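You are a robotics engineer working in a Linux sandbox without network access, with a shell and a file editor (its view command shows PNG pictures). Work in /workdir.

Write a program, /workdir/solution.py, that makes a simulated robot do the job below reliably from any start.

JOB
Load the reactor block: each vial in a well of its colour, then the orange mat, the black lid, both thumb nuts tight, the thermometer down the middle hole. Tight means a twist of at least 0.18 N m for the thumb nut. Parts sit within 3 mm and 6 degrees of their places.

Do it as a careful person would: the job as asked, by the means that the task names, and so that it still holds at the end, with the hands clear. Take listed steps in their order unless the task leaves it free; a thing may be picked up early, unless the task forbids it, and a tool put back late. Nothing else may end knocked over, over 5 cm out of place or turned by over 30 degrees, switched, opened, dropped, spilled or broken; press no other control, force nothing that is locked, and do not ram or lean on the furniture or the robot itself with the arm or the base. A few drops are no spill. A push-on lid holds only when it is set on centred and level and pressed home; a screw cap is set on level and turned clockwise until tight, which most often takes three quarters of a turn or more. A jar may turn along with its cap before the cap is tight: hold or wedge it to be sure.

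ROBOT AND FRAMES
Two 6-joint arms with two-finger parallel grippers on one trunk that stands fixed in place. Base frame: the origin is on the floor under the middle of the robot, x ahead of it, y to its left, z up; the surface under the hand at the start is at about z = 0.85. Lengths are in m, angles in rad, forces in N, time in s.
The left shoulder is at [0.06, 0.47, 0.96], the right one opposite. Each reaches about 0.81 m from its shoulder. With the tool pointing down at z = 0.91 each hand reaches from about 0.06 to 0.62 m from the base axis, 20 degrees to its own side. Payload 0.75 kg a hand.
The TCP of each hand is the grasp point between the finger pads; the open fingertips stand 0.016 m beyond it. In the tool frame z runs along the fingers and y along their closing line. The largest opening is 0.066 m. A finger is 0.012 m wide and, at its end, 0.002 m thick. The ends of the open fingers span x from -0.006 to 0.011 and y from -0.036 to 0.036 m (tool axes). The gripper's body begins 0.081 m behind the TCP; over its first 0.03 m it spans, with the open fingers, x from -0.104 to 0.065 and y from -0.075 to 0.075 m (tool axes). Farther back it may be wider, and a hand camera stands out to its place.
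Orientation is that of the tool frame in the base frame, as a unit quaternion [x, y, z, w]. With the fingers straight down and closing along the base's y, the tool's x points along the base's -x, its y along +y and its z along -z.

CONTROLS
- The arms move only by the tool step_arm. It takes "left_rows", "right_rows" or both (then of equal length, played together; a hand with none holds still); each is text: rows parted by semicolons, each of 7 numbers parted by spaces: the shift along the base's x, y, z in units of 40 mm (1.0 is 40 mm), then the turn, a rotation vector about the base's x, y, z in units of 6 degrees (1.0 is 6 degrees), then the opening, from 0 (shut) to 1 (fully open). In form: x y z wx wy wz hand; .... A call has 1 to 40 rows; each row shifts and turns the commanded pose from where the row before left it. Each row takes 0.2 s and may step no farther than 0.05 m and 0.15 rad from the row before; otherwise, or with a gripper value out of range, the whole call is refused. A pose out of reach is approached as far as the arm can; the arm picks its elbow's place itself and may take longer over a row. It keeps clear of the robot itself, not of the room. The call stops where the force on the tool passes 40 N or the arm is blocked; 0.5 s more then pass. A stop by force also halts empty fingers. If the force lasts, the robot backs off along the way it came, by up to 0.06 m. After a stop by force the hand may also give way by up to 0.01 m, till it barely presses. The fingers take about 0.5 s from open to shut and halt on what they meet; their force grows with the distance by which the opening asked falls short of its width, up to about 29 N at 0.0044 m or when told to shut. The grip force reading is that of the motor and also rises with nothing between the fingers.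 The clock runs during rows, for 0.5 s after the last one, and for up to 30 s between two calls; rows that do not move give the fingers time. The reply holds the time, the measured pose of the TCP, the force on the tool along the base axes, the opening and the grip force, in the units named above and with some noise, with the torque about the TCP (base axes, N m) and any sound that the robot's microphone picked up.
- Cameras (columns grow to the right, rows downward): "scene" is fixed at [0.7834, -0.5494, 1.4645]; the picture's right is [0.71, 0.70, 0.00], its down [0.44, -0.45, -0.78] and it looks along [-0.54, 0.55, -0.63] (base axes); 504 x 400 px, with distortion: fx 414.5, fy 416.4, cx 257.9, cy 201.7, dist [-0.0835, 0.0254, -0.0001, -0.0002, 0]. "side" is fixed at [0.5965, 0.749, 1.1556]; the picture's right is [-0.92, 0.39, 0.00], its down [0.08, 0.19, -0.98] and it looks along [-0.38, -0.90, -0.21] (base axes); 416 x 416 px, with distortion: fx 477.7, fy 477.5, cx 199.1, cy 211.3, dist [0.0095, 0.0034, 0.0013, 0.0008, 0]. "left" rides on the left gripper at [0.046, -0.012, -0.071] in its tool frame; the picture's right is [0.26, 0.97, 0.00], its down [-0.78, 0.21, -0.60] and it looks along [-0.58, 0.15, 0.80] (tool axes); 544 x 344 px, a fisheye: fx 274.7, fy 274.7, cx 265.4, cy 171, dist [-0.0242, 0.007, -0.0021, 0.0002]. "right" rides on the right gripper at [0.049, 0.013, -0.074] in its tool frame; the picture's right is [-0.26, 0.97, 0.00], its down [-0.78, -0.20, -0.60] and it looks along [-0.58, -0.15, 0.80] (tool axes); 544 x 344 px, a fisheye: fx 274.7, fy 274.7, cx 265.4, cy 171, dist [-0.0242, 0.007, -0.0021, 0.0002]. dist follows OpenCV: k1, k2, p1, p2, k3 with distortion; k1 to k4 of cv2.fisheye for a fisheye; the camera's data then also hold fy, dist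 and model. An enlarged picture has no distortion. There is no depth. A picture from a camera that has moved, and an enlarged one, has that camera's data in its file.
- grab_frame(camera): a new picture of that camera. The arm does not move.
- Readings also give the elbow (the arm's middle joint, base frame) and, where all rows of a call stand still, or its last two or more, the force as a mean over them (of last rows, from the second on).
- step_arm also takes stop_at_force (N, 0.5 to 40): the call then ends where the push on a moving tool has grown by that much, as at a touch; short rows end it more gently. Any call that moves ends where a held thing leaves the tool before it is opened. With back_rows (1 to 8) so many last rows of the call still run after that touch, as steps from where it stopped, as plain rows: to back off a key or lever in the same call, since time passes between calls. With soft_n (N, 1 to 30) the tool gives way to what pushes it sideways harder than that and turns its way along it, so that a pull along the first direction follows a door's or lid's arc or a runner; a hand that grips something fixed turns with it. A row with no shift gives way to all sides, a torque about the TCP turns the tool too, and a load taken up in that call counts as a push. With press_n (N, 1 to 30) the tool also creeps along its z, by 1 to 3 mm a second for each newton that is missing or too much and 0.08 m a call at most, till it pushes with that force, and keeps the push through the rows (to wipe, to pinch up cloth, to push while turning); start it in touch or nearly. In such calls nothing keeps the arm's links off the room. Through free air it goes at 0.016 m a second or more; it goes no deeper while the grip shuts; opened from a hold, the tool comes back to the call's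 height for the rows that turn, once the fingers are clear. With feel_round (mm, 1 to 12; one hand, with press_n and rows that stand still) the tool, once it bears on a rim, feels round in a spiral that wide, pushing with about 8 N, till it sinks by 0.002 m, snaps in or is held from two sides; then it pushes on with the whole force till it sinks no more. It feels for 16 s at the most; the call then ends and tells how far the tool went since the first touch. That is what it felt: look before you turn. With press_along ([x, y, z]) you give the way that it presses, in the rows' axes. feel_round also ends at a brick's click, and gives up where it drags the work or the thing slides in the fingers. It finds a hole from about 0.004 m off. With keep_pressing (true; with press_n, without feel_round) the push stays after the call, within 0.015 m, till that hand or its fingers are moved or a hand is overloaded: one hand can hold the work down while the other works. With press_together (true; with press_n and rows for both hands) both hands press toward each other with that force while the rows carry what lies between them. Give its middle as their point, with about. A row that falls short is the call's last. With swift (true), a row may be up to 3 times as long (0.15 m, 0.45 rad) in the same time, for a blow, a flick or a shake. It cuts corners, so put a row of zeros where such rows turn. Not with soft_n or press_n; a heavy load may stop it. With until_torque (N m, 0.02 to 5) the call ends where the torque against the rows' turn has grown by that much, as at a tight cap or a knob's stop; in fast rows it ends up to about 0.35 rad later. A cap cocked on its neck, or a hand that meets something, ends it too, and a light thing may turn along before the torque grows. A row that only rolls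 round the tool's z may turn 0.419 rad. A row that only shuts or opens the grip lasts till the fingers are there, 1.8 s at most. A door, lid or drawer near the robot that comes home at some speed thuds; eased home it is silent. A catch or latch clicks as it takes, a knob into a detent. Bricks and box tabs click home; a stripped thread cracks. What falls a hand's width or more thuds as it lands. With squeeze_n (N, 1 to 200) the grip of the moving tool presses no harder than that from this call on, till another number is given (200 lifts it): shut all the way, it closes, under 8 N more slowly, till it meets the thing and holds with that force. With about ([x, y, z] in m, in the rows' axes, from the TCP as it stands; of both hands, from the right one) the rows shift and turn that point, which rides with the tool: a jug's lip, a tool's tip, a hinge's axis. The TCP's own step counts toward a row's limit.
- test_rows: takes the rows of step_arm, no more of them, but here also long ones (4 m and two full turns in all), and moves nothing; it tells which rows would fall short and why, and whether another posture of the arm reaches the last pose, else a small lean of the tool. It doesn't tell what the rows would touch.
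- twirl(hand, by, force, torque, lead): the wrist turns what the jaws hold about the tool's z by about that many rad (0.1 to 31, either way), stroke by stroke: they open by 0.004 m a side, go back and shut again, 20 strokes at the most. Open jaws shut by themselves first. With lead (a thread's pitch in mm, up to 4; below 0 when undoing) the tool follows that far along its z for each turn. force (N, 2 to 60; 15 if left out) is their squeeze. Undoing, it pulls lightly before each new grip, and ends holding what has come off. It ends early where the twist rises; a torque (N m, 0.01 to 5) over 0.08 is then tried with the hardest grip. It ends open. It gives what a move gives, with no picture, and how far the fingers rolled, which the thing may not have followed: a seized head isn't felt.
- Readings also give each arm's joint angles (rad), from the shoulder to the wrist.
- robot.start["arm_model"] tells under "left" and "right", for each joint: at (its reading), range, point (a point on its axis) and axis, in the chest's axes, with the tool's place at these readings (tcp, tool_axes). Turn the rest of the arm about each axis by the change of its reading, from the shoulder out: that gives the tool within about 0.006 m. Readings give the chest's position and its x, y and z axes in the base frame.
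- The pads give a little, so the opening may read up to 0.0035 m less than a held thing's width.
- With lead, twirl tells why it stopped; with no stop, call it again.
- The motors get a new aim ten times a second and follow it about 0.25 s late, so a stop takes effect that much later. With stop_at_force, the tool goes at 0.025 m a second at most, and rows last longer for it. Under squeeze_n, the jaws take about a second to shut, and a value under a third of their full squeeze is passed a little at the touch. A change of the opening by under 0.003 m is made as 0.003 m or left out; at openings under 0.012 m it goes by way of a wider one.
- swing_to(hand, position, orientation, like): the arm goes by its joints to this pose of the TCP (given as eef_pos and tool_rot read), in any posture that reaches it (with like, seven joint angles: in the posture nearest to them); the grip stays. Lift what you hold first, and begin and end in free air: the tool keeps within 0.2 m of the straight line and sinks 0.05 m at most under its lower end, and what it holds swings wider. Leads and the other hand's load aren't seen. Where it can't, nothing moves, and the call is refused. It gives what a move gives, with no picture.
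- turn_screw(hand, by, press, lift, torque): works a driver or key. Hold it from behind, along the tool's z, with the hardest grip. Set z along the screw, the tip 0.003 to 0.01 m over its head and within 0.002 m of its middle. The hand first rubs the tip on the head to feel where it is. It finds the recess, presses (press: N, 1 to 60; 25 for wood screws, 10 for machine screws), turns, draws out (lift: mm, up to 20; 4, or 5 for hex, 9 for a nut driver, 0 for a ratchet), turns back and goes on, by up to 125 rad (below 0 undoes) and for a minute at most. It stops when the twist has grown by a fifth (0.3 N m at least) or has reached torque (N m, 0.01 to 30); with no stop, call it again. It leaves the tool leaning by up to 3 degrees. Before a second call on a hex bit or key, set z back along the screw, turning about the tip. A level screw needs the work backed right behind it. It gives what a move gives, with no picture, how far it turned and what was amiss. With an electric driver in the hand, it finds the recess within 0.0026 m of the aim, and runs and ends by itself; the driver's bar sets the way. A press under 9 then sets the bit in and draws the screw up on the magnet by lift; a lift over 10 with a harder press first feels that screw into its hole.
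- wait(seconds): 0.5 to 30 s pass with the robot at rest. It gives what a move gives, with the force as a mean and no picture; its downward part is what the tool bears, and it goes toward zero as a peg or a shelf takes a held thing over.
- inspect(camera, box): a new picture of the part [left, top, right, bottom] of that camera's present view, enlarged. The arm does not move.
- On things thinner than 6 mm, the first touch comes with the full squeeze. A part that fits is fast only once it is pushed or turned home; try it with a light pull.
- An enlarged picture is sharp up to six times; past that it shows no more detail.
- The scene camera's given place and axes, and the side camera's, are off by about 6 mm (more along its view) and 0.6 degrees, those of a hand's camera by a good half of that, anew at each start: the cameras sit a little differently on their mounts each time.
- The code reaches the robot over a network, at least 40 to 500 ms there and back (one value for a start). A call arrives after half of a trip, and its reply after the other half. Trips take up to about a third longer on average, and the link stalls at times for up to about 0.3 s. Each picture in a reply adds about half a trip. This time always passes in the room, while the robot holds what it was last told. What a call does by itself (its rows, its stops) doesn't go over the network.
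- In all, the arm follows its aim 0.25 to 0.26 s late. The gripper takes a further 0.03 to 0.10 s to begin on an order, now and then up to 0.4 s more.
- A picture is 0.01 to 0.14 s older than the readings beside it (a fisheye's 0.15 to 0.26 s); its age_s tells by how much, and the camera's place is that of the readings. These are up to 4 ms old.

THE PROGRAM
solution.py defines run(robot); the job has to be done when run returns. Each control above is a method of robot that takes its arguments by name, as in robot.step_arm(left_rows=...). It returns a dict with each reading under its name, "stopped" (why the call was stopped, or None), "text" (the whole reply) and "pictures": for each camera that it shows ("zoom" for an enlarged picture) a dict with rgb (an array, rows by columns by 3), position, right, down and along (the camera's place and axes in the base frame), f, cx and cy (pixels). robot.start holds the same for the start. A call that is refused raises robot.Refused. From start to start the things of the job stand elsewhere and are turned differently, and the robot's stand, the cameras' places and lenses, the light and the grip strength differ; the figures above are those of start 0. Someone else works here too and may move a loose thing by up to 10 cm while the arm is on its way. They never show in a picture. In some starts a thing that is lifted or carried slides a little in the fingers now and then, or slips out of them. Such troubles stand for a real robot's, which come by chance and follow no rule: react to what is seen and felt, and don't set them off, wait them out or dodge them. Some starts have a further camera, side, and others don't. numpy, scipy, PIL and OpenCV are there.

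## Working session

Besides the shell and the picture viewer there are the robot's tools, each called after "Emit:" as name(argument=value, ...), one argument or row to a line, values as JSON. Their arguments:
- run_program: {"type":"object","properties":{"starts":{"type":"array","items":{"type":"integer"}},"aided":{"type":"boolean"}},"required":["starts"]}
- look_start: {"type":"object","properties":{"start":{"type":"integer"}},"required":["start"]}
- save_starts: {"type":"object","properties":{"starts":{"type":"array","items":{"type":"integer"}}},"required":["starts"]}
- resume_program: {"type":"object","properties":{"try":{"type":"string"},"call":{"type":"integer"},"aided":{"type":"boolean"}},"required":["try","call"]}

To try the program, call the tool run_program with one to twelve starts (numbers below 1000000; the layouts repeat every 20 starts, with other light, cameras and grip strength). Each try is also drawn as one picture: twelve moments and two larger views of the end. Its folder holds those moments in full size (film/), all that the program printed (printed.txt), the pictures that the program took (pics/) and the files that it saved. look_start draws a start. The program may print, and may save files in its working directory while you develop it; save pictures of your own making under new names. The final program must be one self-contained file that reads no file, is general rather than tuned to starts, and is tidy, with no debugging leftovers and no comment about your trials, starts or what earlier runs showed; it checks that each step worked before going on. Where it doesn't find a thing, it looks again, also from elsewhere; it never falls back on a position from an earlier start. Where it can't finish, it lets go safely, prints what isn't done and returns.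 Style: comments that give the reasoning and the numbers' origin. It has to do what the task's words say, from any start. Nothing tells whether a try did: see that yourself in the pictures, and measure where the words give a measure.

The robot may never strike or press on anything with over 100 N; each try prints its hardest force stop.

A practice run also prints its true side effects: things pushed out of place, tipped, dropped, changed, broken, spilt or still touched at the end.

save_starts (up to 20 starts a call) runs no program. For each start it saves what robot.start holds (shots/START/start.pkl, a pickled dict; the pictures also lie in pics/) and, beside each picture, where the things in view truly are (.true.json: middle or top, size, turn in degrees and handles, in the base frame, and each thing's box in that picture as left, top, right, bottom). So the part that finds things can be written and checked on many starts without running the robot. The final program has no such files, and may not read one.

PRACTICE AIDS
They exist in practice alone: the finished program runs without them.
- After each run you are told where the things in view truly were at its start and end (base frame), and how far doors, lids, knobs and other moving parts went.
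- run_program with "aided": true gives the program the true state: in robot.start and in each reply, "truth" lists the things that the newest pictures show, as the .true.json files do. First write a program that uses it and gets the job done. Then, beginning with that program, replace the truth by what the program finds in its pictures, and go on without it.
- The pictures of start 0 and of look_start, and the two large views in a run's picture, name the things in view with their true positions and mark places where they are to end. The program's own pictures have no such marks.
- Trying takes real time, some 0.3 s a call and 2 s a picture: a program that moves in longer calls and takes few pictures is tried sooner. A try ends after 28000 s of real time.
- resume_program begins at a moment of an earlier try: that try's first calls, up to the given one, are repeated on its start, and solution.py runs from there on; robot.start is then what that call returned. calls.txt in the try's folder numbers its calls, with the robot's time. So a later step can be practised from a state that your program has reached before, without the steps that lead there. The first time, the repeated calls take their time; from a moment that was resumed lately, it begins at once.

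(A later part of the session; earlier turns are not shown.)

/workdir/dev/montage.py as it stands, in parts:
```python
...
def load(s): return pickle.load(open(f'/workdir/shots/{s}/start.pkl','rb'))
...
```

View /workdir/v/scene0.png

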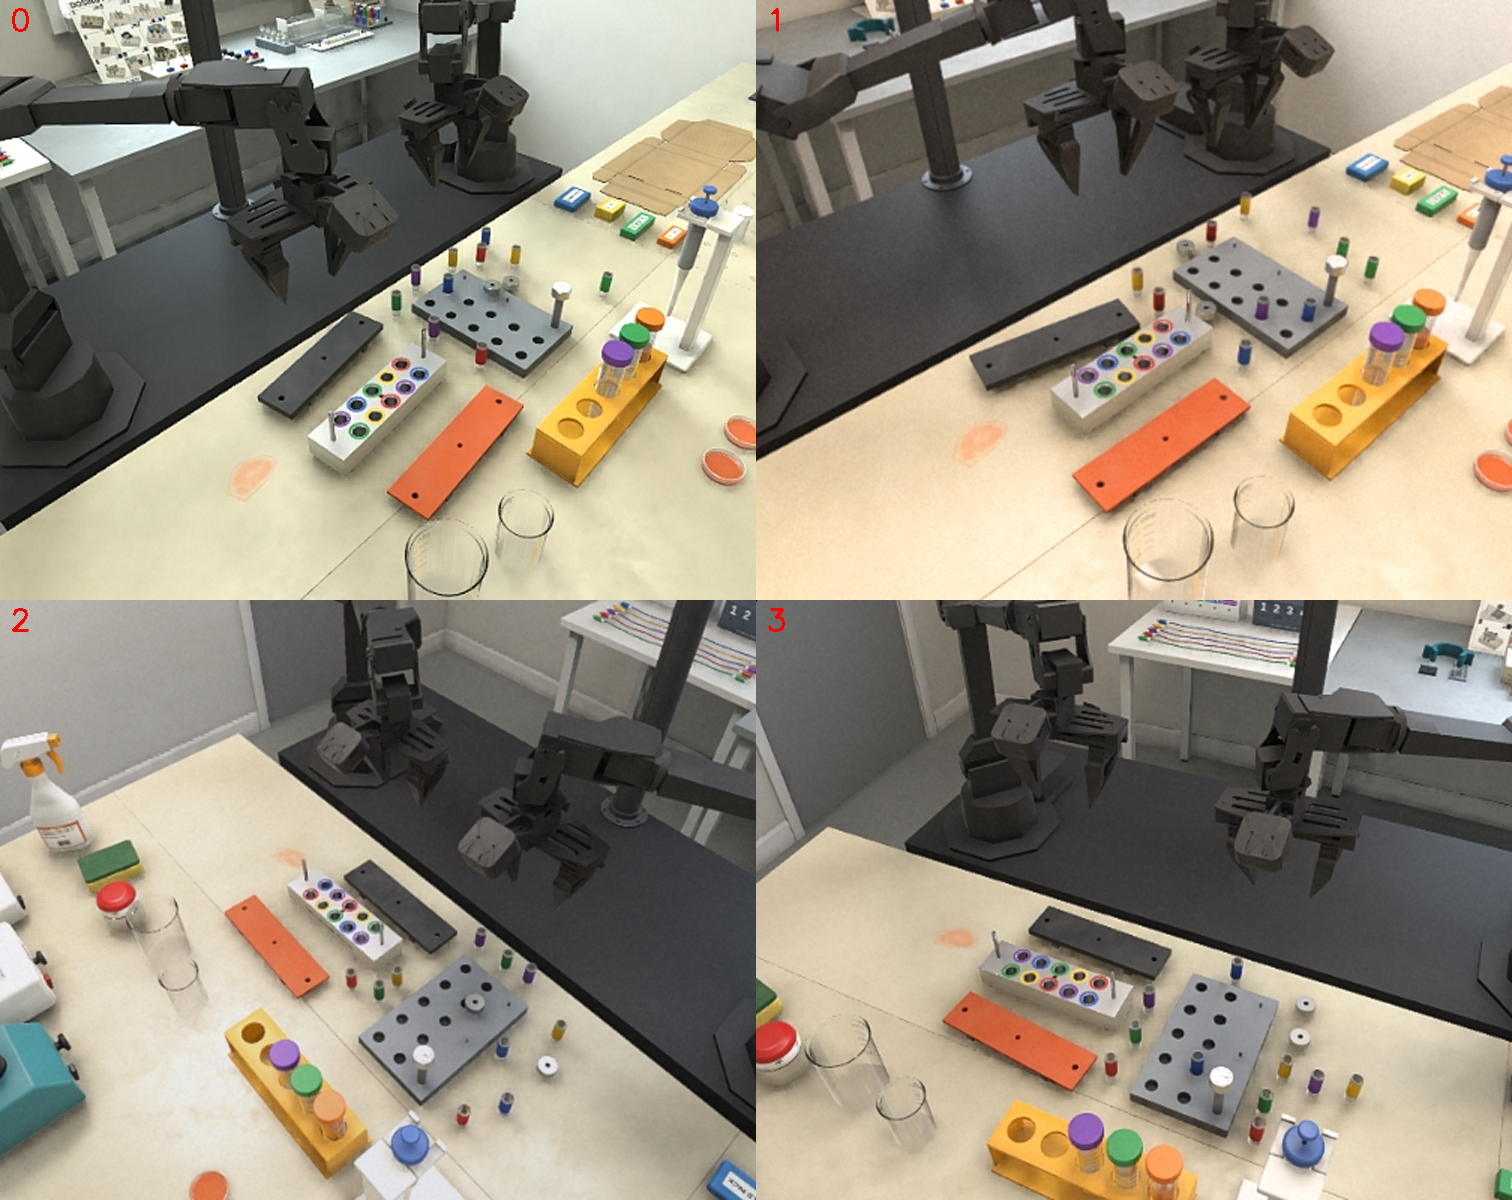

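View /workdir/v/scene1.png

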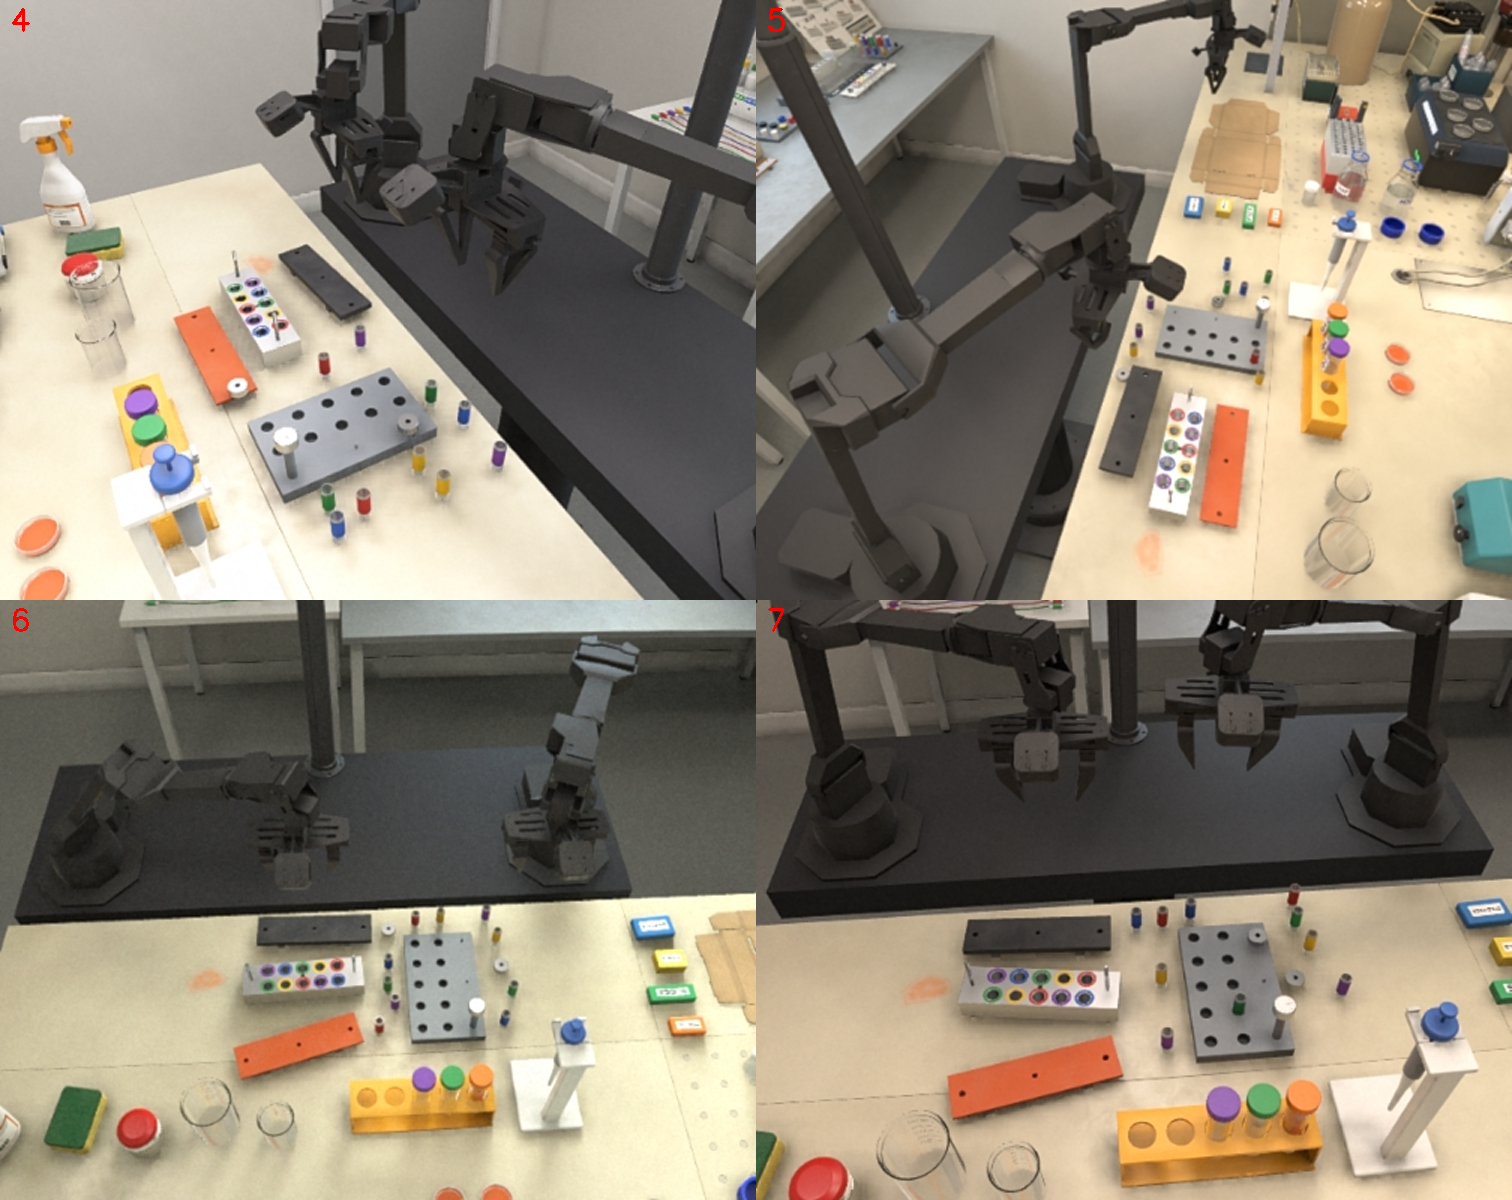

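View /workdir/v/scene3.png

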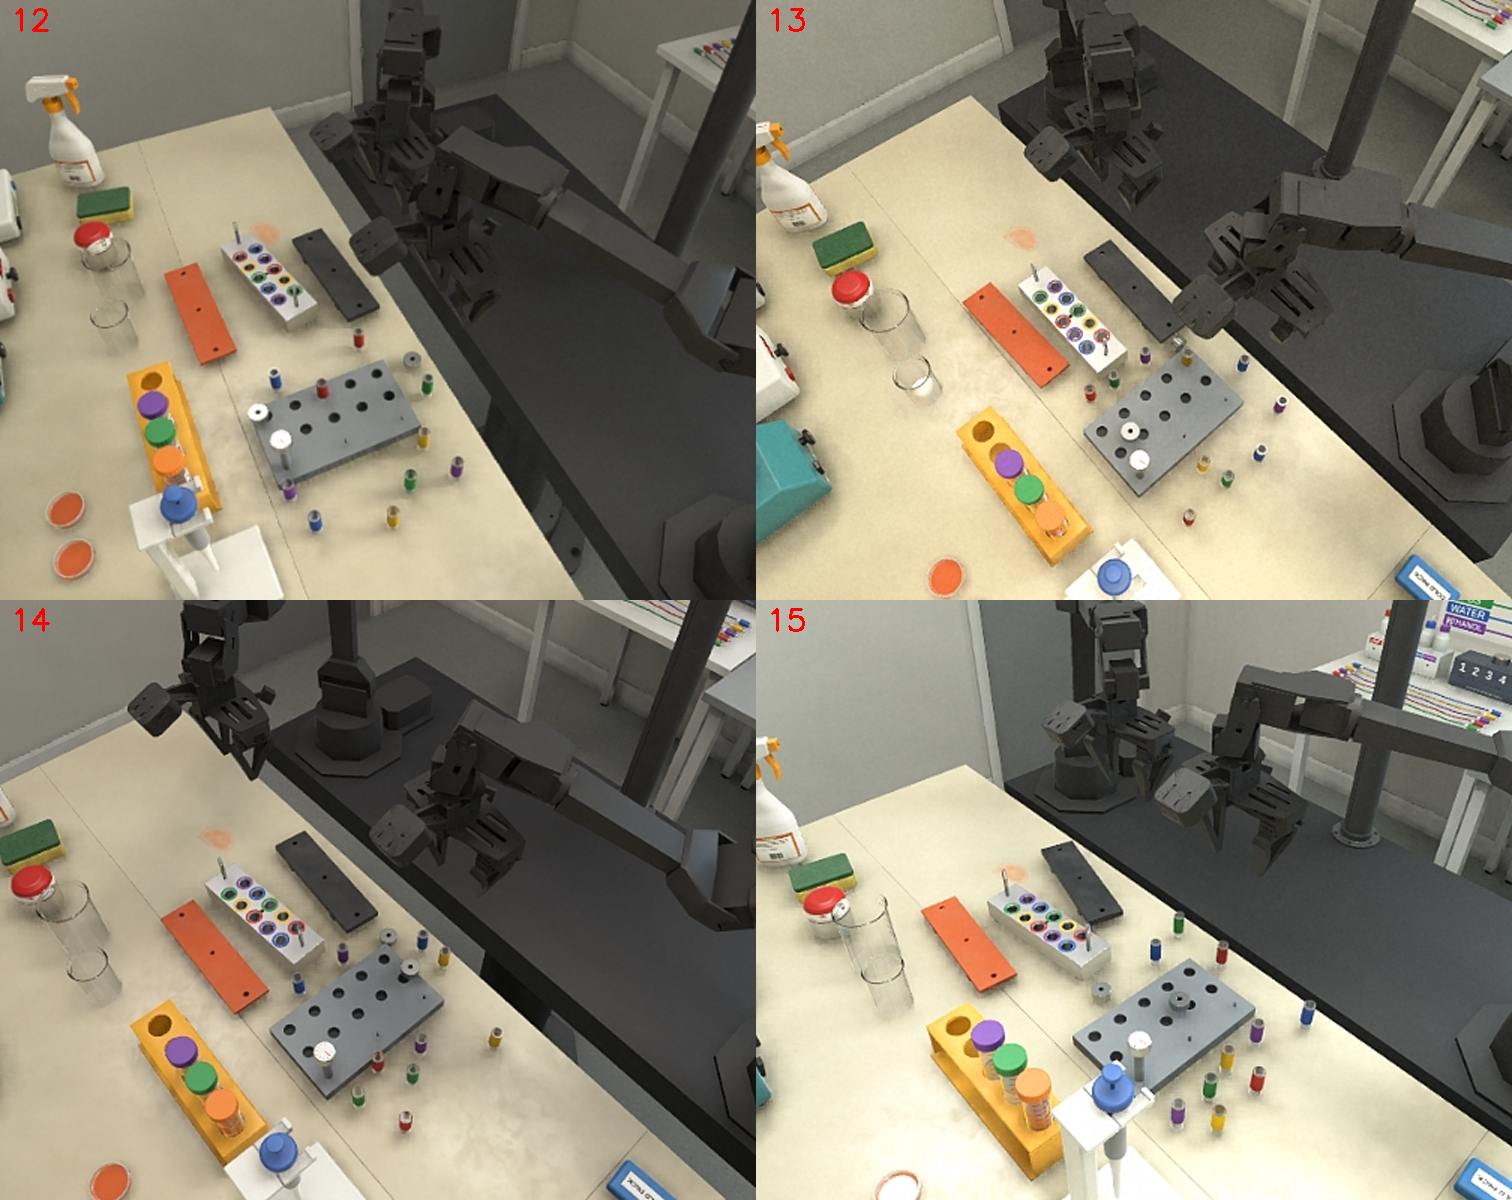

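View /workdir/v/scene4.png

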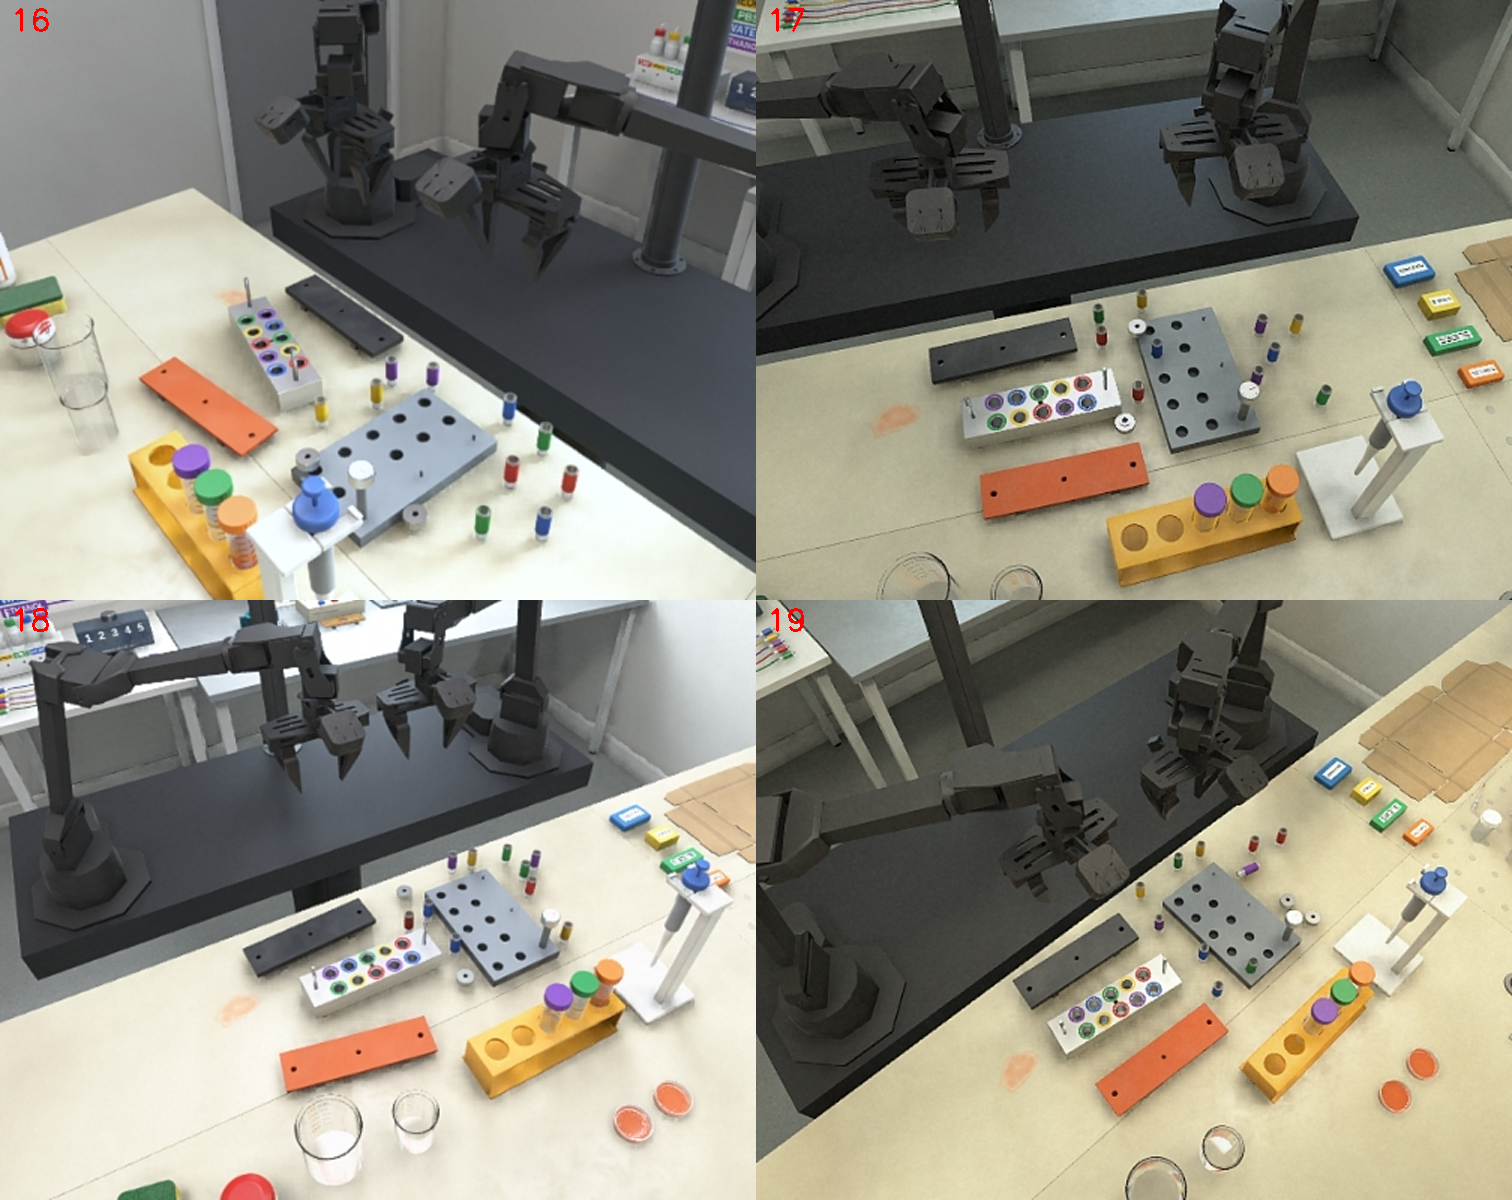

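View /workdir/v/scene2.png

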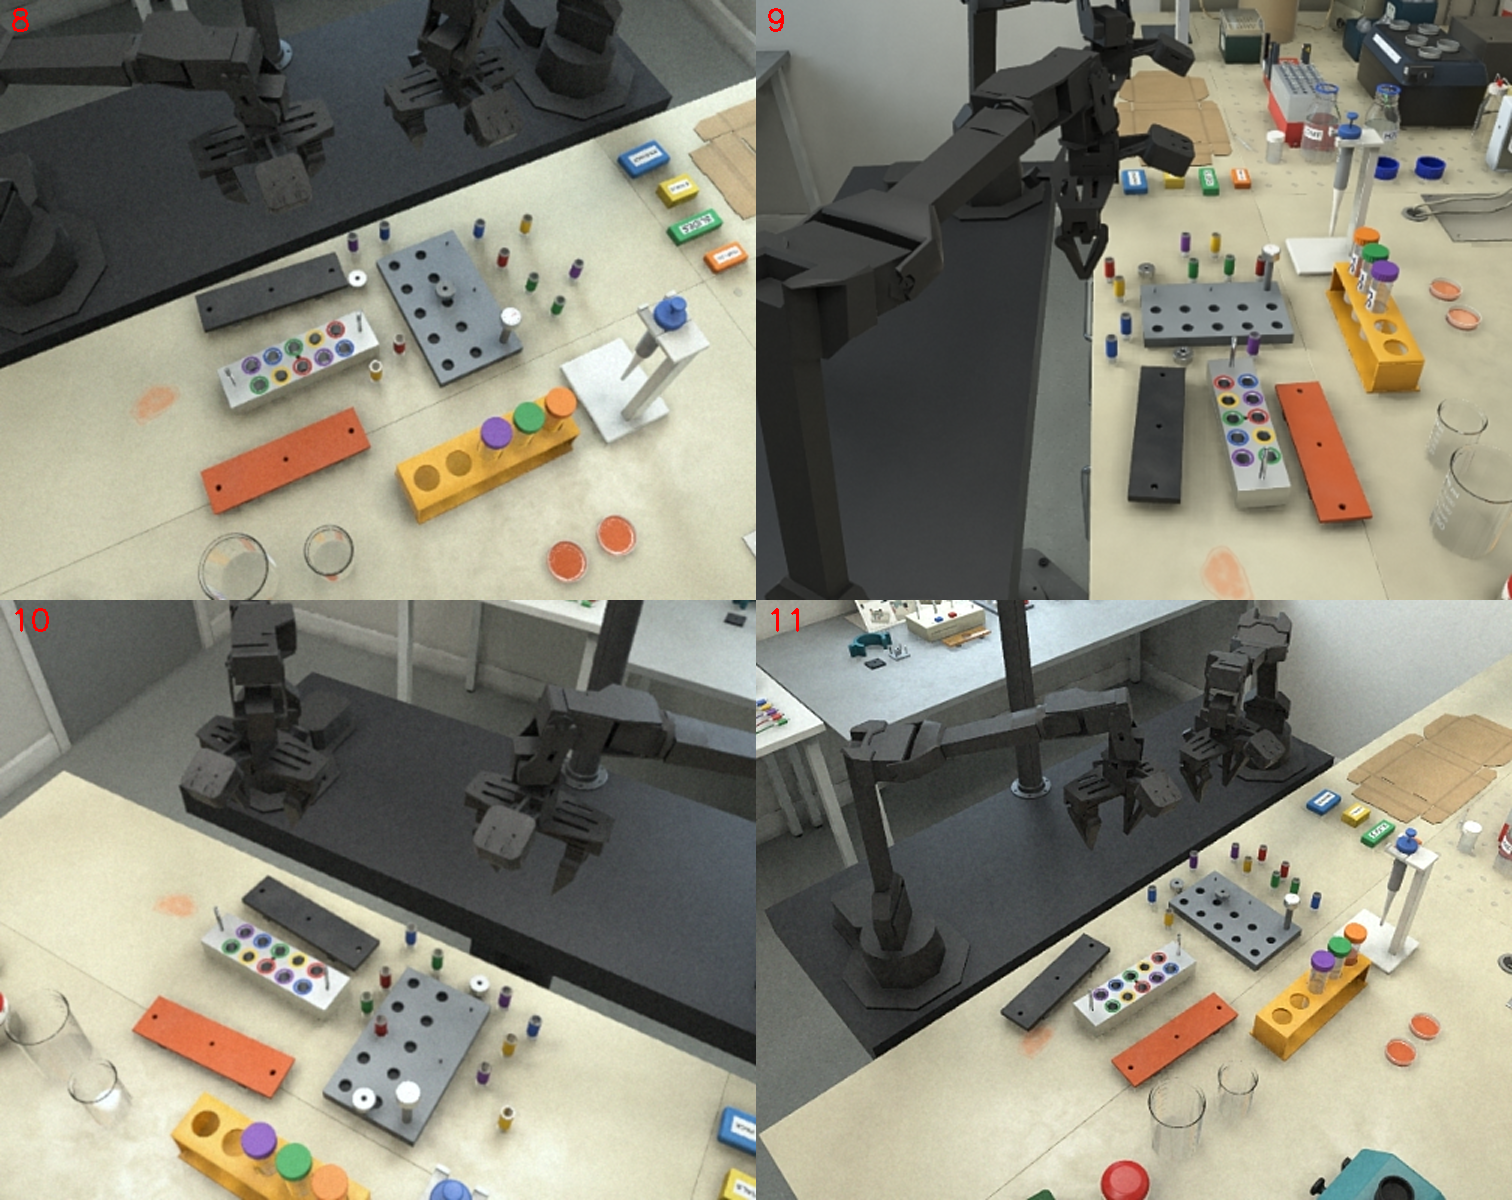

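Emit:
look_start(
  start=19,
)

```text
time: 0.0
left_eef_pos: [0.2719, 0.098, 1.0723]
left_tool_rot: [0.002, 1.0, 0.006, -0.004]
left_wrist_force: [-0.2, 1.2, -1.4]
left_ft_torque: [-0.03, 0.0, 0.03]
left_gripper_width: 0.066
left_grip_force: 0.1
left_joint angles: [1.052, 0.255, 0.0, 1.194, 0.002, 1.709, 1.047]
left_elbow: [0.1259, 0.3541, 1.235]
right_eef_pos: [0.2618, -0.1218, 1.0721]
right_tool_rot: [-0.002, 1.0, -0.007, -0.004]
right_wrist_force: [0.2, -0.5, -0.4]
right_ft_torque: [-0.01, 0.01, -0.01]
right_gripper_width: 0.066
right_grip_force: 0.1
right_joint angles: [1.045, 0.161, 0.0, 1.326, 0.0, 1.672, 1.04]
right_elbow: [0.114, -0.378, 1.2469]
chest position: [0.0001, 0.0, 0.9599]
chest axes: [[1.0, -0.0002, 0.0], [0.0002, 1.0, 0.0], [0.0, 0.0, 1.0]]
pictures: runs/002_start19/pics/000_scene.png, runs/002_start19/pics/000_right.png, runs/002_start19/pics/000_left.png, runs/002_start19/pics/000_side.png
```

View /workdir/runs/002_start19/pics/000_left.png

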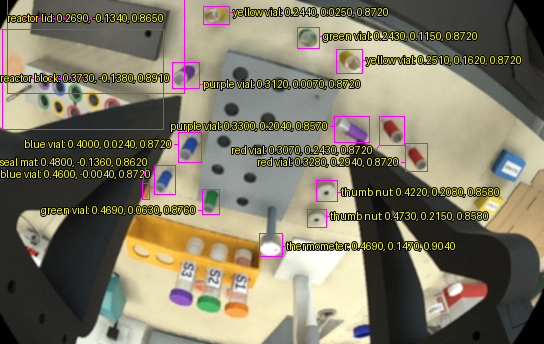

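```bash
cd /workdir; grep -h -o '"name": "[a-z]* vial", "centre": [^}]*tilt": [1-9][0-9]*[^}]*' shots/*/pics/000_scene.true.json; python3 - <<'E'
import pickle,cv2,numpy as np
ims=[]
for s in [0,13]:
    d=pickle.load(open(f'shots/{s}/start.pkl','rb'))
    ims.append(np.hstack([d['pictures'][c]['rgb'] for c in ['right','left']]))
cv2.imwrite('v/a.png',cv2.resize(np.vstack(ims),None,fx=1.5,fy=1.5,interpolation=cv2.INTER_CUBIC)[:,:,::-1])
for s in range(20):
    d=pickle.load(open(f'shots/{s}/start.pkl','rb'))
    print(s,[(c,p['f'],p['cx'],p['cy'],p['dist'][:2]) for c,p in d['pictures'].items() if c in('left','scene')], d['pictures']['side']['position'])
E
```

```text
"name": "purple vial", "centre": [0.33, 0.204, 0.857], "size": [0.015, 0.015, 0.045], "yaw": -14.0, "tilt": 91, "foot_top_z": [0.847, 0.867], "box": [319, 175, 336, 186]
0 [('scene', 414.5, 257.9, 201.7, array([-0.0835,  0.0254])), ('left', 274.7, 265.4, 171.0, array([-0.0242,  0.007 ]))] [0.5965 0.749  1.1556]
1 [('scene', 454.4, 257.9, 201.7, array([-0.0835,  0.0254])), ('left', 274.7, 265.4, 171.0, array([-0.0242,  0.007 ]))] [0.6083 0.823  1.2386]
2 [('scene', 420.0, 257.9, 201.7, array([-0.0835,  0.0254])), ('left', 274.7, 265.4, 171.0, array([-0.0242,  0.007 ]))] [ 0.6143 -0.7364  1.2783]
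3 [('scene', 460.3, 257.9, 201.7, array([-0.0835,  0.0254])), ('left', 274.7, 265.4, 171.0, array([-0.0242,  0.007 ]))] [0.6115 0.7106 1.2906]
4 [('scene', 413.6, 257.9, 201.7, array([-0.0835,  0.0254])), ('left', 274.7, 265.4, 171.0, array([-0.0242,  0.007 ]))] [ 1.0977 -0.1826  1.2358]
5 [('scene', 341.4, 257.9, 201.7, array([-0.0835,  0.0254])), ('left', 274.7, 265.4, 171.0, array([-0.0242,  0.007 ]))] [0.7594 1.4125 1.4912]
6 [('scene', 493.8, 257.9, 201.7, array([-0.0835,  0.0254])), ('left', 274.7, 265.4, 171.0, array([-0.0242,  0.007 ]))] [0.6528 0.8356 1.2288]
7 [('scene', 459.1, 257.9, 201.7, array([-0.0835,  0.0254])), ('left', 274.7, 265.4, 171.0, array([-0.0242,  0.007 ]))] [0.4757 0.7855 1.3326]
8 [('scene', 471.9, 257.9, 201.7, array([-0.0835,  0.0254])), ('left', 274.7, 265.4, 171.0, array([-0.0242,  0.007 ]))] [ 0.6207 -1.1841  1.2706]
9 [('scene', 482.0, 257.9, 201.7, array([-0.0835,  0.0254])), ('left', 274.7, 265.4, 171.0, array([-0.0242,  0.007 ]))] [-0.2593  0.5798  1.1715]
10 [('scene', 473.7, 257.9, 201.7, array([-0.0835,  0.0254])), ('left', 274.7, 265.4, 171.0, array([-0.0242,  0.007 ]))] [ 1.0639 -0.462   1.163 ]
11 [('scene', 493.8, 257.9, 201.7, array([-0.0835,  0.0254])), ('left', 274.7, 265.4, 171.0, array([-0.0242,  0.007 ]))] [ 1.0227 -0.4299  1.2591]
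12 [('scene', 436.0, 257.9, 201.7, array([-0.0835,  0.0254])), ('left', 274.7, 265.4, 171.0, array([-0.0242,  0.007 ]))] [ 0.9573 -0.5395  1.3613]
13 [('scene', 405.8, 257.9, 201.7, array([-0.0835,  0.0254])), ('left', 274.7, 265.4, 171.0, array([-0.0242,  0.007 ]))] [ 0.8104 -0.4927  1.3755]
14 [('scene', 438.2, 257.9, 201.7, array([-0.0835,  0.0254])), ('left', 274.7, 265.4, 171.0, array([-0.0242,  0.007 ]))] [ 0.971  -0.5314  1.2513]
15 [('scene', 443.3, 257.9, 201.7, array([-0.0835,  0.0254])), ('left', 274.7, 265.4, 171.0, array([-0.0242,  0.007 ]))] [ 1.0502 -0.3135  1.309 ]
16 [('scene', 490.6, 257.9, 201.7, array([-0.0835,  0.0254])), ('left', 274.7, 265.4, 171.0, array([-0.0242,  0.007 ]))] [-0.2289  0.5756  1.2198]
17 [('scene', 424.0, 257.9, 201.7, array([-0.0835,  0.0254])), ('left', 274.7, 265.4, 171.0, array([-0.0242,  0.007 ]))] [-0.3773  0.5007  1.244 ]
18 [('scene', 396.8, 257.9, 201.7, array([-0.0835,  0.0254])), ('left', 274.7, 265.4, 171.0, array([-0.0242,  0.007 ]))] [0.5153 0.7809 1.3505]
19 [('scene', 386.0, 257.9, 201.7, array([-0.0835,  0.0254])), ('left', 274.7, 265.4, 171.0, array([-0.0242,  0.007 ]))] [ 1.0839 -0.7315  1.4806]
```

View /workdir/v/a.png

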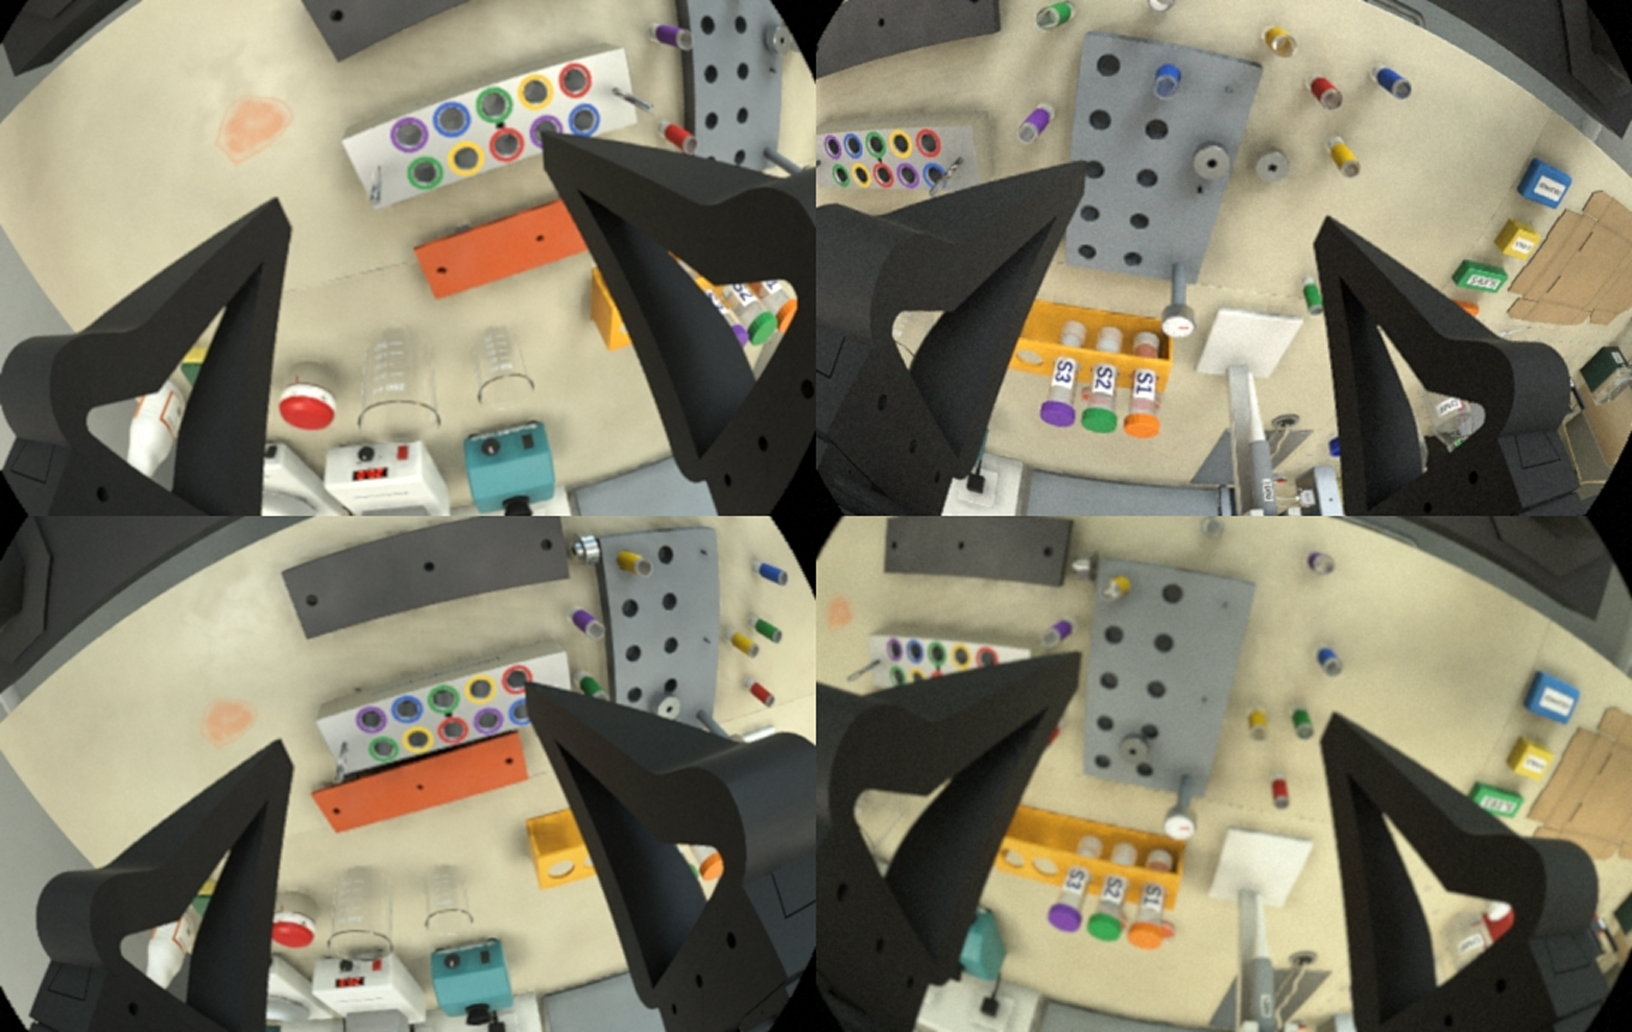

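```bash
cd /workdir; cat > solution.py <<'E'
import time, numpy as np, pickle
from scipy.spatial.transform import Rotation as Rot
def show(tag, r, t0):
    print('---', tag, 'real %.2f' % (time.time()-t0), list(r.keys()))
    print(r['text'])
    print({c:(p['rgb'].shape, {k:v for k,v in p.items() if k!='rgb'}) for c,p in r.get('pictures',{}).items()})
def run(robot):
    print([a for a in dir(robot) if not a.startswith('__')])
    print(robot.start.get('truth'))
    t=time.time(); r=robot.step_arm(right_rows='0 0 -0.5 0 0 0 1; 0 0 -0.5 0 0 0 1'); show('step',r,t)
    t=time.time(); r=robot.wait(seconds=0.5); show('wait',r,t)
    t=time.time(); r=robot.grab_frame(camera='right'); show('grab',r,t)
    t=time.time(); r=robot.inspect(camera='right',box=[200,20,440,170]); show('insp',r,t)
    t=time.time(); r=robot.inspect(camera='right',box=[280,60,370,117]); show('insp',r,t)
    t=time.time(); r=robot.inspect(camera='left',box=[230,70,320,140]); show('insp',r,t)
    t=time.time(); r=robot.inspect(camera='left',box=[200,160,290,240]); show('insp',r,t)
    t=time.time(); r=robot.inspect(camera='side',box=[130,250,260,350]); show('insp',r,t)
    t=time.time(); r=robot.inspect(camera='side',box=[20,200,200,300]); show('insp',r,t)
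    t=time.time(); r=robot.inspect(camera='scene',box=[170,200,350,350]); show('insp',r,t)
    t=time.time(); r=robot.inspect(camera='scene',box=[0,0,504,400]); show('insp',r,t)
    t=time.time(); r=robot.test_rows(right_rows='3 8 -3 0 0 0 1'); show('test',r,t)
    t=time.time(); r=robot.swing_to(hand='right',position=[0.36,-0.2,1.02],orientation=[0,1,0,0]); show('swing',r,t)
    t=time.time(); r=robot.step_arm(right_rows='0 0 0 0 0 0 0.3'); show('step',r,t)
    print(r.get('truth'))
E
```

```text
(no output)
```

Emit:
run_program(
  starts=[0],
  aided=true,
)

```text
start 0: the program ran to its end; ended at 11 s after 14 calls; force stops 0; side effects: none; picture: runs/003_start0/film.png
truly, at the start (base frame, m): reactor block middle [0.391, -0.184, 0.891], turned -84.0 degrees; red vial middle [0.433, -0.032, 0.872], turned 105.0 degrees; yellow vial middle [0.329, 0.196, 0.872], turned 158.0 degrees; green vial middle [0.268, -0.027, 0.872], turned -74.0 degrees; blue vial middle [0.259, 0.208, 0.872], turned 115.0 degrees; purple vial middle [0.349, -0.034, 0.872], turned -95.0 degrees; blue vial middle [0.301, 0.055, 0.876], turned 138.0 degrees; purple vial middle [0.247, 0.04, 0.872], turned 89.0 degrees; red vial middle [0.283, 0.161, 0.872], turned -157.0 degrees; yellow vial middle [0.258, 0.119, 0.872], turned 40.0 degrees; green vial middle [0.477, 0.232, 0.872], turned 76.0 degrees; seal mat middle [0.504, -0.164, 0.862], turned -85.0 degrees; reactor lid middle [0.275, -0.179, 0.865], turned -80.0 degrees; thermometer middle [0.469, 0.097, 0.904], turned -90.0 degrees; thumb nut middle [0.354, 0.098, 0.876], turned -144.0 degrees; thumb nut middle [0.356, 0.148, 0.858], turned 16.0 degrees
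truly, at the end (base frame, m): reactor block middle [0.391, -0.184, 0.891], turned -84.0 degrees; red vial middle [0.433, -0.032, 0.872], turned 105.0 degrees; yellow vial middle [0.329, 0.196, 0.872], turned 158.0 degrees; green vial middle [0.268, -0.027, 0.872], turned -74.0 degrees; blue vial middle [0.259, 0.208, 0.872], turned 115.0 degrees; purple vial middle [0.349, -0.034, 0.872], turned -95.0 degrees; blue vial middle [0.301, 0.055, 0.876], turned 138.0 degrees; purple vial middle [0.247, 0.04, 0.872], turned 89.0 degrees; red vial middle [0.283, 0.161, 0.872], turned -157.0 degrees; yellow vial middle [0.258, 0.119, 0.872], turned 40.0 degrees; green vial middle [0.477, 0.232, 0.872], turned 76.0 degrees; seal mat middle [0.504, -0.164, 0.862], turned -85.0 degrees; reactor lid middle [0.275, -0.179, 0.865], turned -80.0 degrees; thermometer middle [0.469, 0.097, 0.904], turned -90.0 degrees; thumb nut middle [0.354, 0.098, 0.876], turned -144.0 degrees; thumb nut middle [0.356, 0.148, 0.858], turned 16.0 degrees
0, 1.478, 0.726]
right_elbow: [0.1399, -0.3991, 1.2471]
right joints allow a turn about the tool's z of: [2.269, -3.665]
chest position: [-0.0, 0.0001, 0.96]
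chest axes: [[1.0, 0.0, 0.0], [0.0, 1.0, 0.0], [0.0, 0.0, 1.0]]
{}
[{'name': 'reactor block', 'centre': [0.391, -0.184, 0.891], 'size': [0.208, 0.058, 0.083], 'yaw': -84.0, 'tilt': 0, 'foot_top_z': [0.85, 0.933]}, {'name': 'red vial', 'centre': [0.433, -0.032, 0.872], 'size': [0.015, 0.015, 0.045], 'yaw': 105.0, 'tilt': 0, 'foot_top_z': [0.85, 0.895]}, {'name': 'yellow vial', 'centre': [0.329, 0.196, 0.872], 'size': [0.015, 0.015, 0.045], 'yaw': 158.0, 'tilt': 0, 'foot_top_z': [0.85, 0.895]}, {'name': 'green vial', 'centre': [0.268, -0.027, 0.872], 'size': [0.015, 0.015, 0.045], 'yaw': -74.0, 'tilt': 0, 'foot_top_z': [0.85, 0.895]}, {'name': 'blue vial', 'centre': [0.259, 0.208, 0.872], 'size': [0.015, 0.015, 0.045], 'yaw': 115.0, 'tilt': 0, 'foot_top_z': [0.85, 0.895]}, {'name': 'purple vial', 'centre': [0.349, -0.034, 0.872], 'size': [0.015, 0.015, 0.045], 'yaw': -95.0, 'tilt': 0, 'foot_top_z': [0.85, 0.895]}, {'name': 'blue vial', 'centre': [0.301, 0.055, 0.876], 'size': [0.015, 0.015, 0.045], 'yaw': 138.0, 'tilt': 0, 'foot_top_z': [0.854, 0.899]}, {'name': 'purple vial', 'centre': [0.247, 0.04, 0.872], 'size': [0.015, 0.015, 0.045], 'yaw': 89.0, 'tilt': 0, 'foot_top_z': [0.85, 0.895]}, {'name': 'red vial', 'centre': [0.283, 0.161, 0.872], 'size': [0.015, 0.015, 0.045], 'yaw': -157.0, 'tilt': 0, 'foot_top_z': [0.85, 0.895]}, {'name': 'yellow vial', 'centre': [0.258, 0.119, 0.872], 'size': [0.015, 0.015, 0.045], 'yaw': 40.0, 'tilt': 0, 'foot_top_z': [0.85, 0.895]}, {'name': 'green vial', 'centre': [0.477, 0.232, 0.872], 'size': [0.015, 0.015, 0.045], 'yaw': 76.0, 'tilt': 0, 'foot_top_z': [0.85, 0.895]}, {'name': 'seal mat', 'centre': [0.504, -0.164, 0.862], 'size': [0.208, 0.058, 0.005], 'yaw': -85.0, 'tilt': 0, 'foot_top_z': [0.86, 0.865]}, {'name': 'reactor lid', 'centre':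 [0.275, -0.179, 0.865], 'size': [0.208, 0.058, 0.01], 'yaw': -80.0, 'tilt': 0, 'foot_top_z': [0.86, 0.87]}, {'name': 'thermometer', 'centre': [0.469, 0.097, 0.904], 'size': [0.027, 0.027, 0.069], 'yaw': -90.0, 'tilt': 0, 'foot_top_z': [0.87, 0.939]}, {'name': 'thumb nut', 'centre': [0.354, 0.098, 0.876], 'size': [0.027, 0.027, 0.016], 'yaw': -144.0, 'tilt': 0, 'foot_top_z': [0.868, 0.884]}, {'name': 'thumb nut', 'centre': [0.356, 0.148, 0.858], 'size': [0.027, 0.027, 0.016], 'yaw': 16.0, 'tilt': 0, 'foot_top_z': [0.85, 0.866]}]
```

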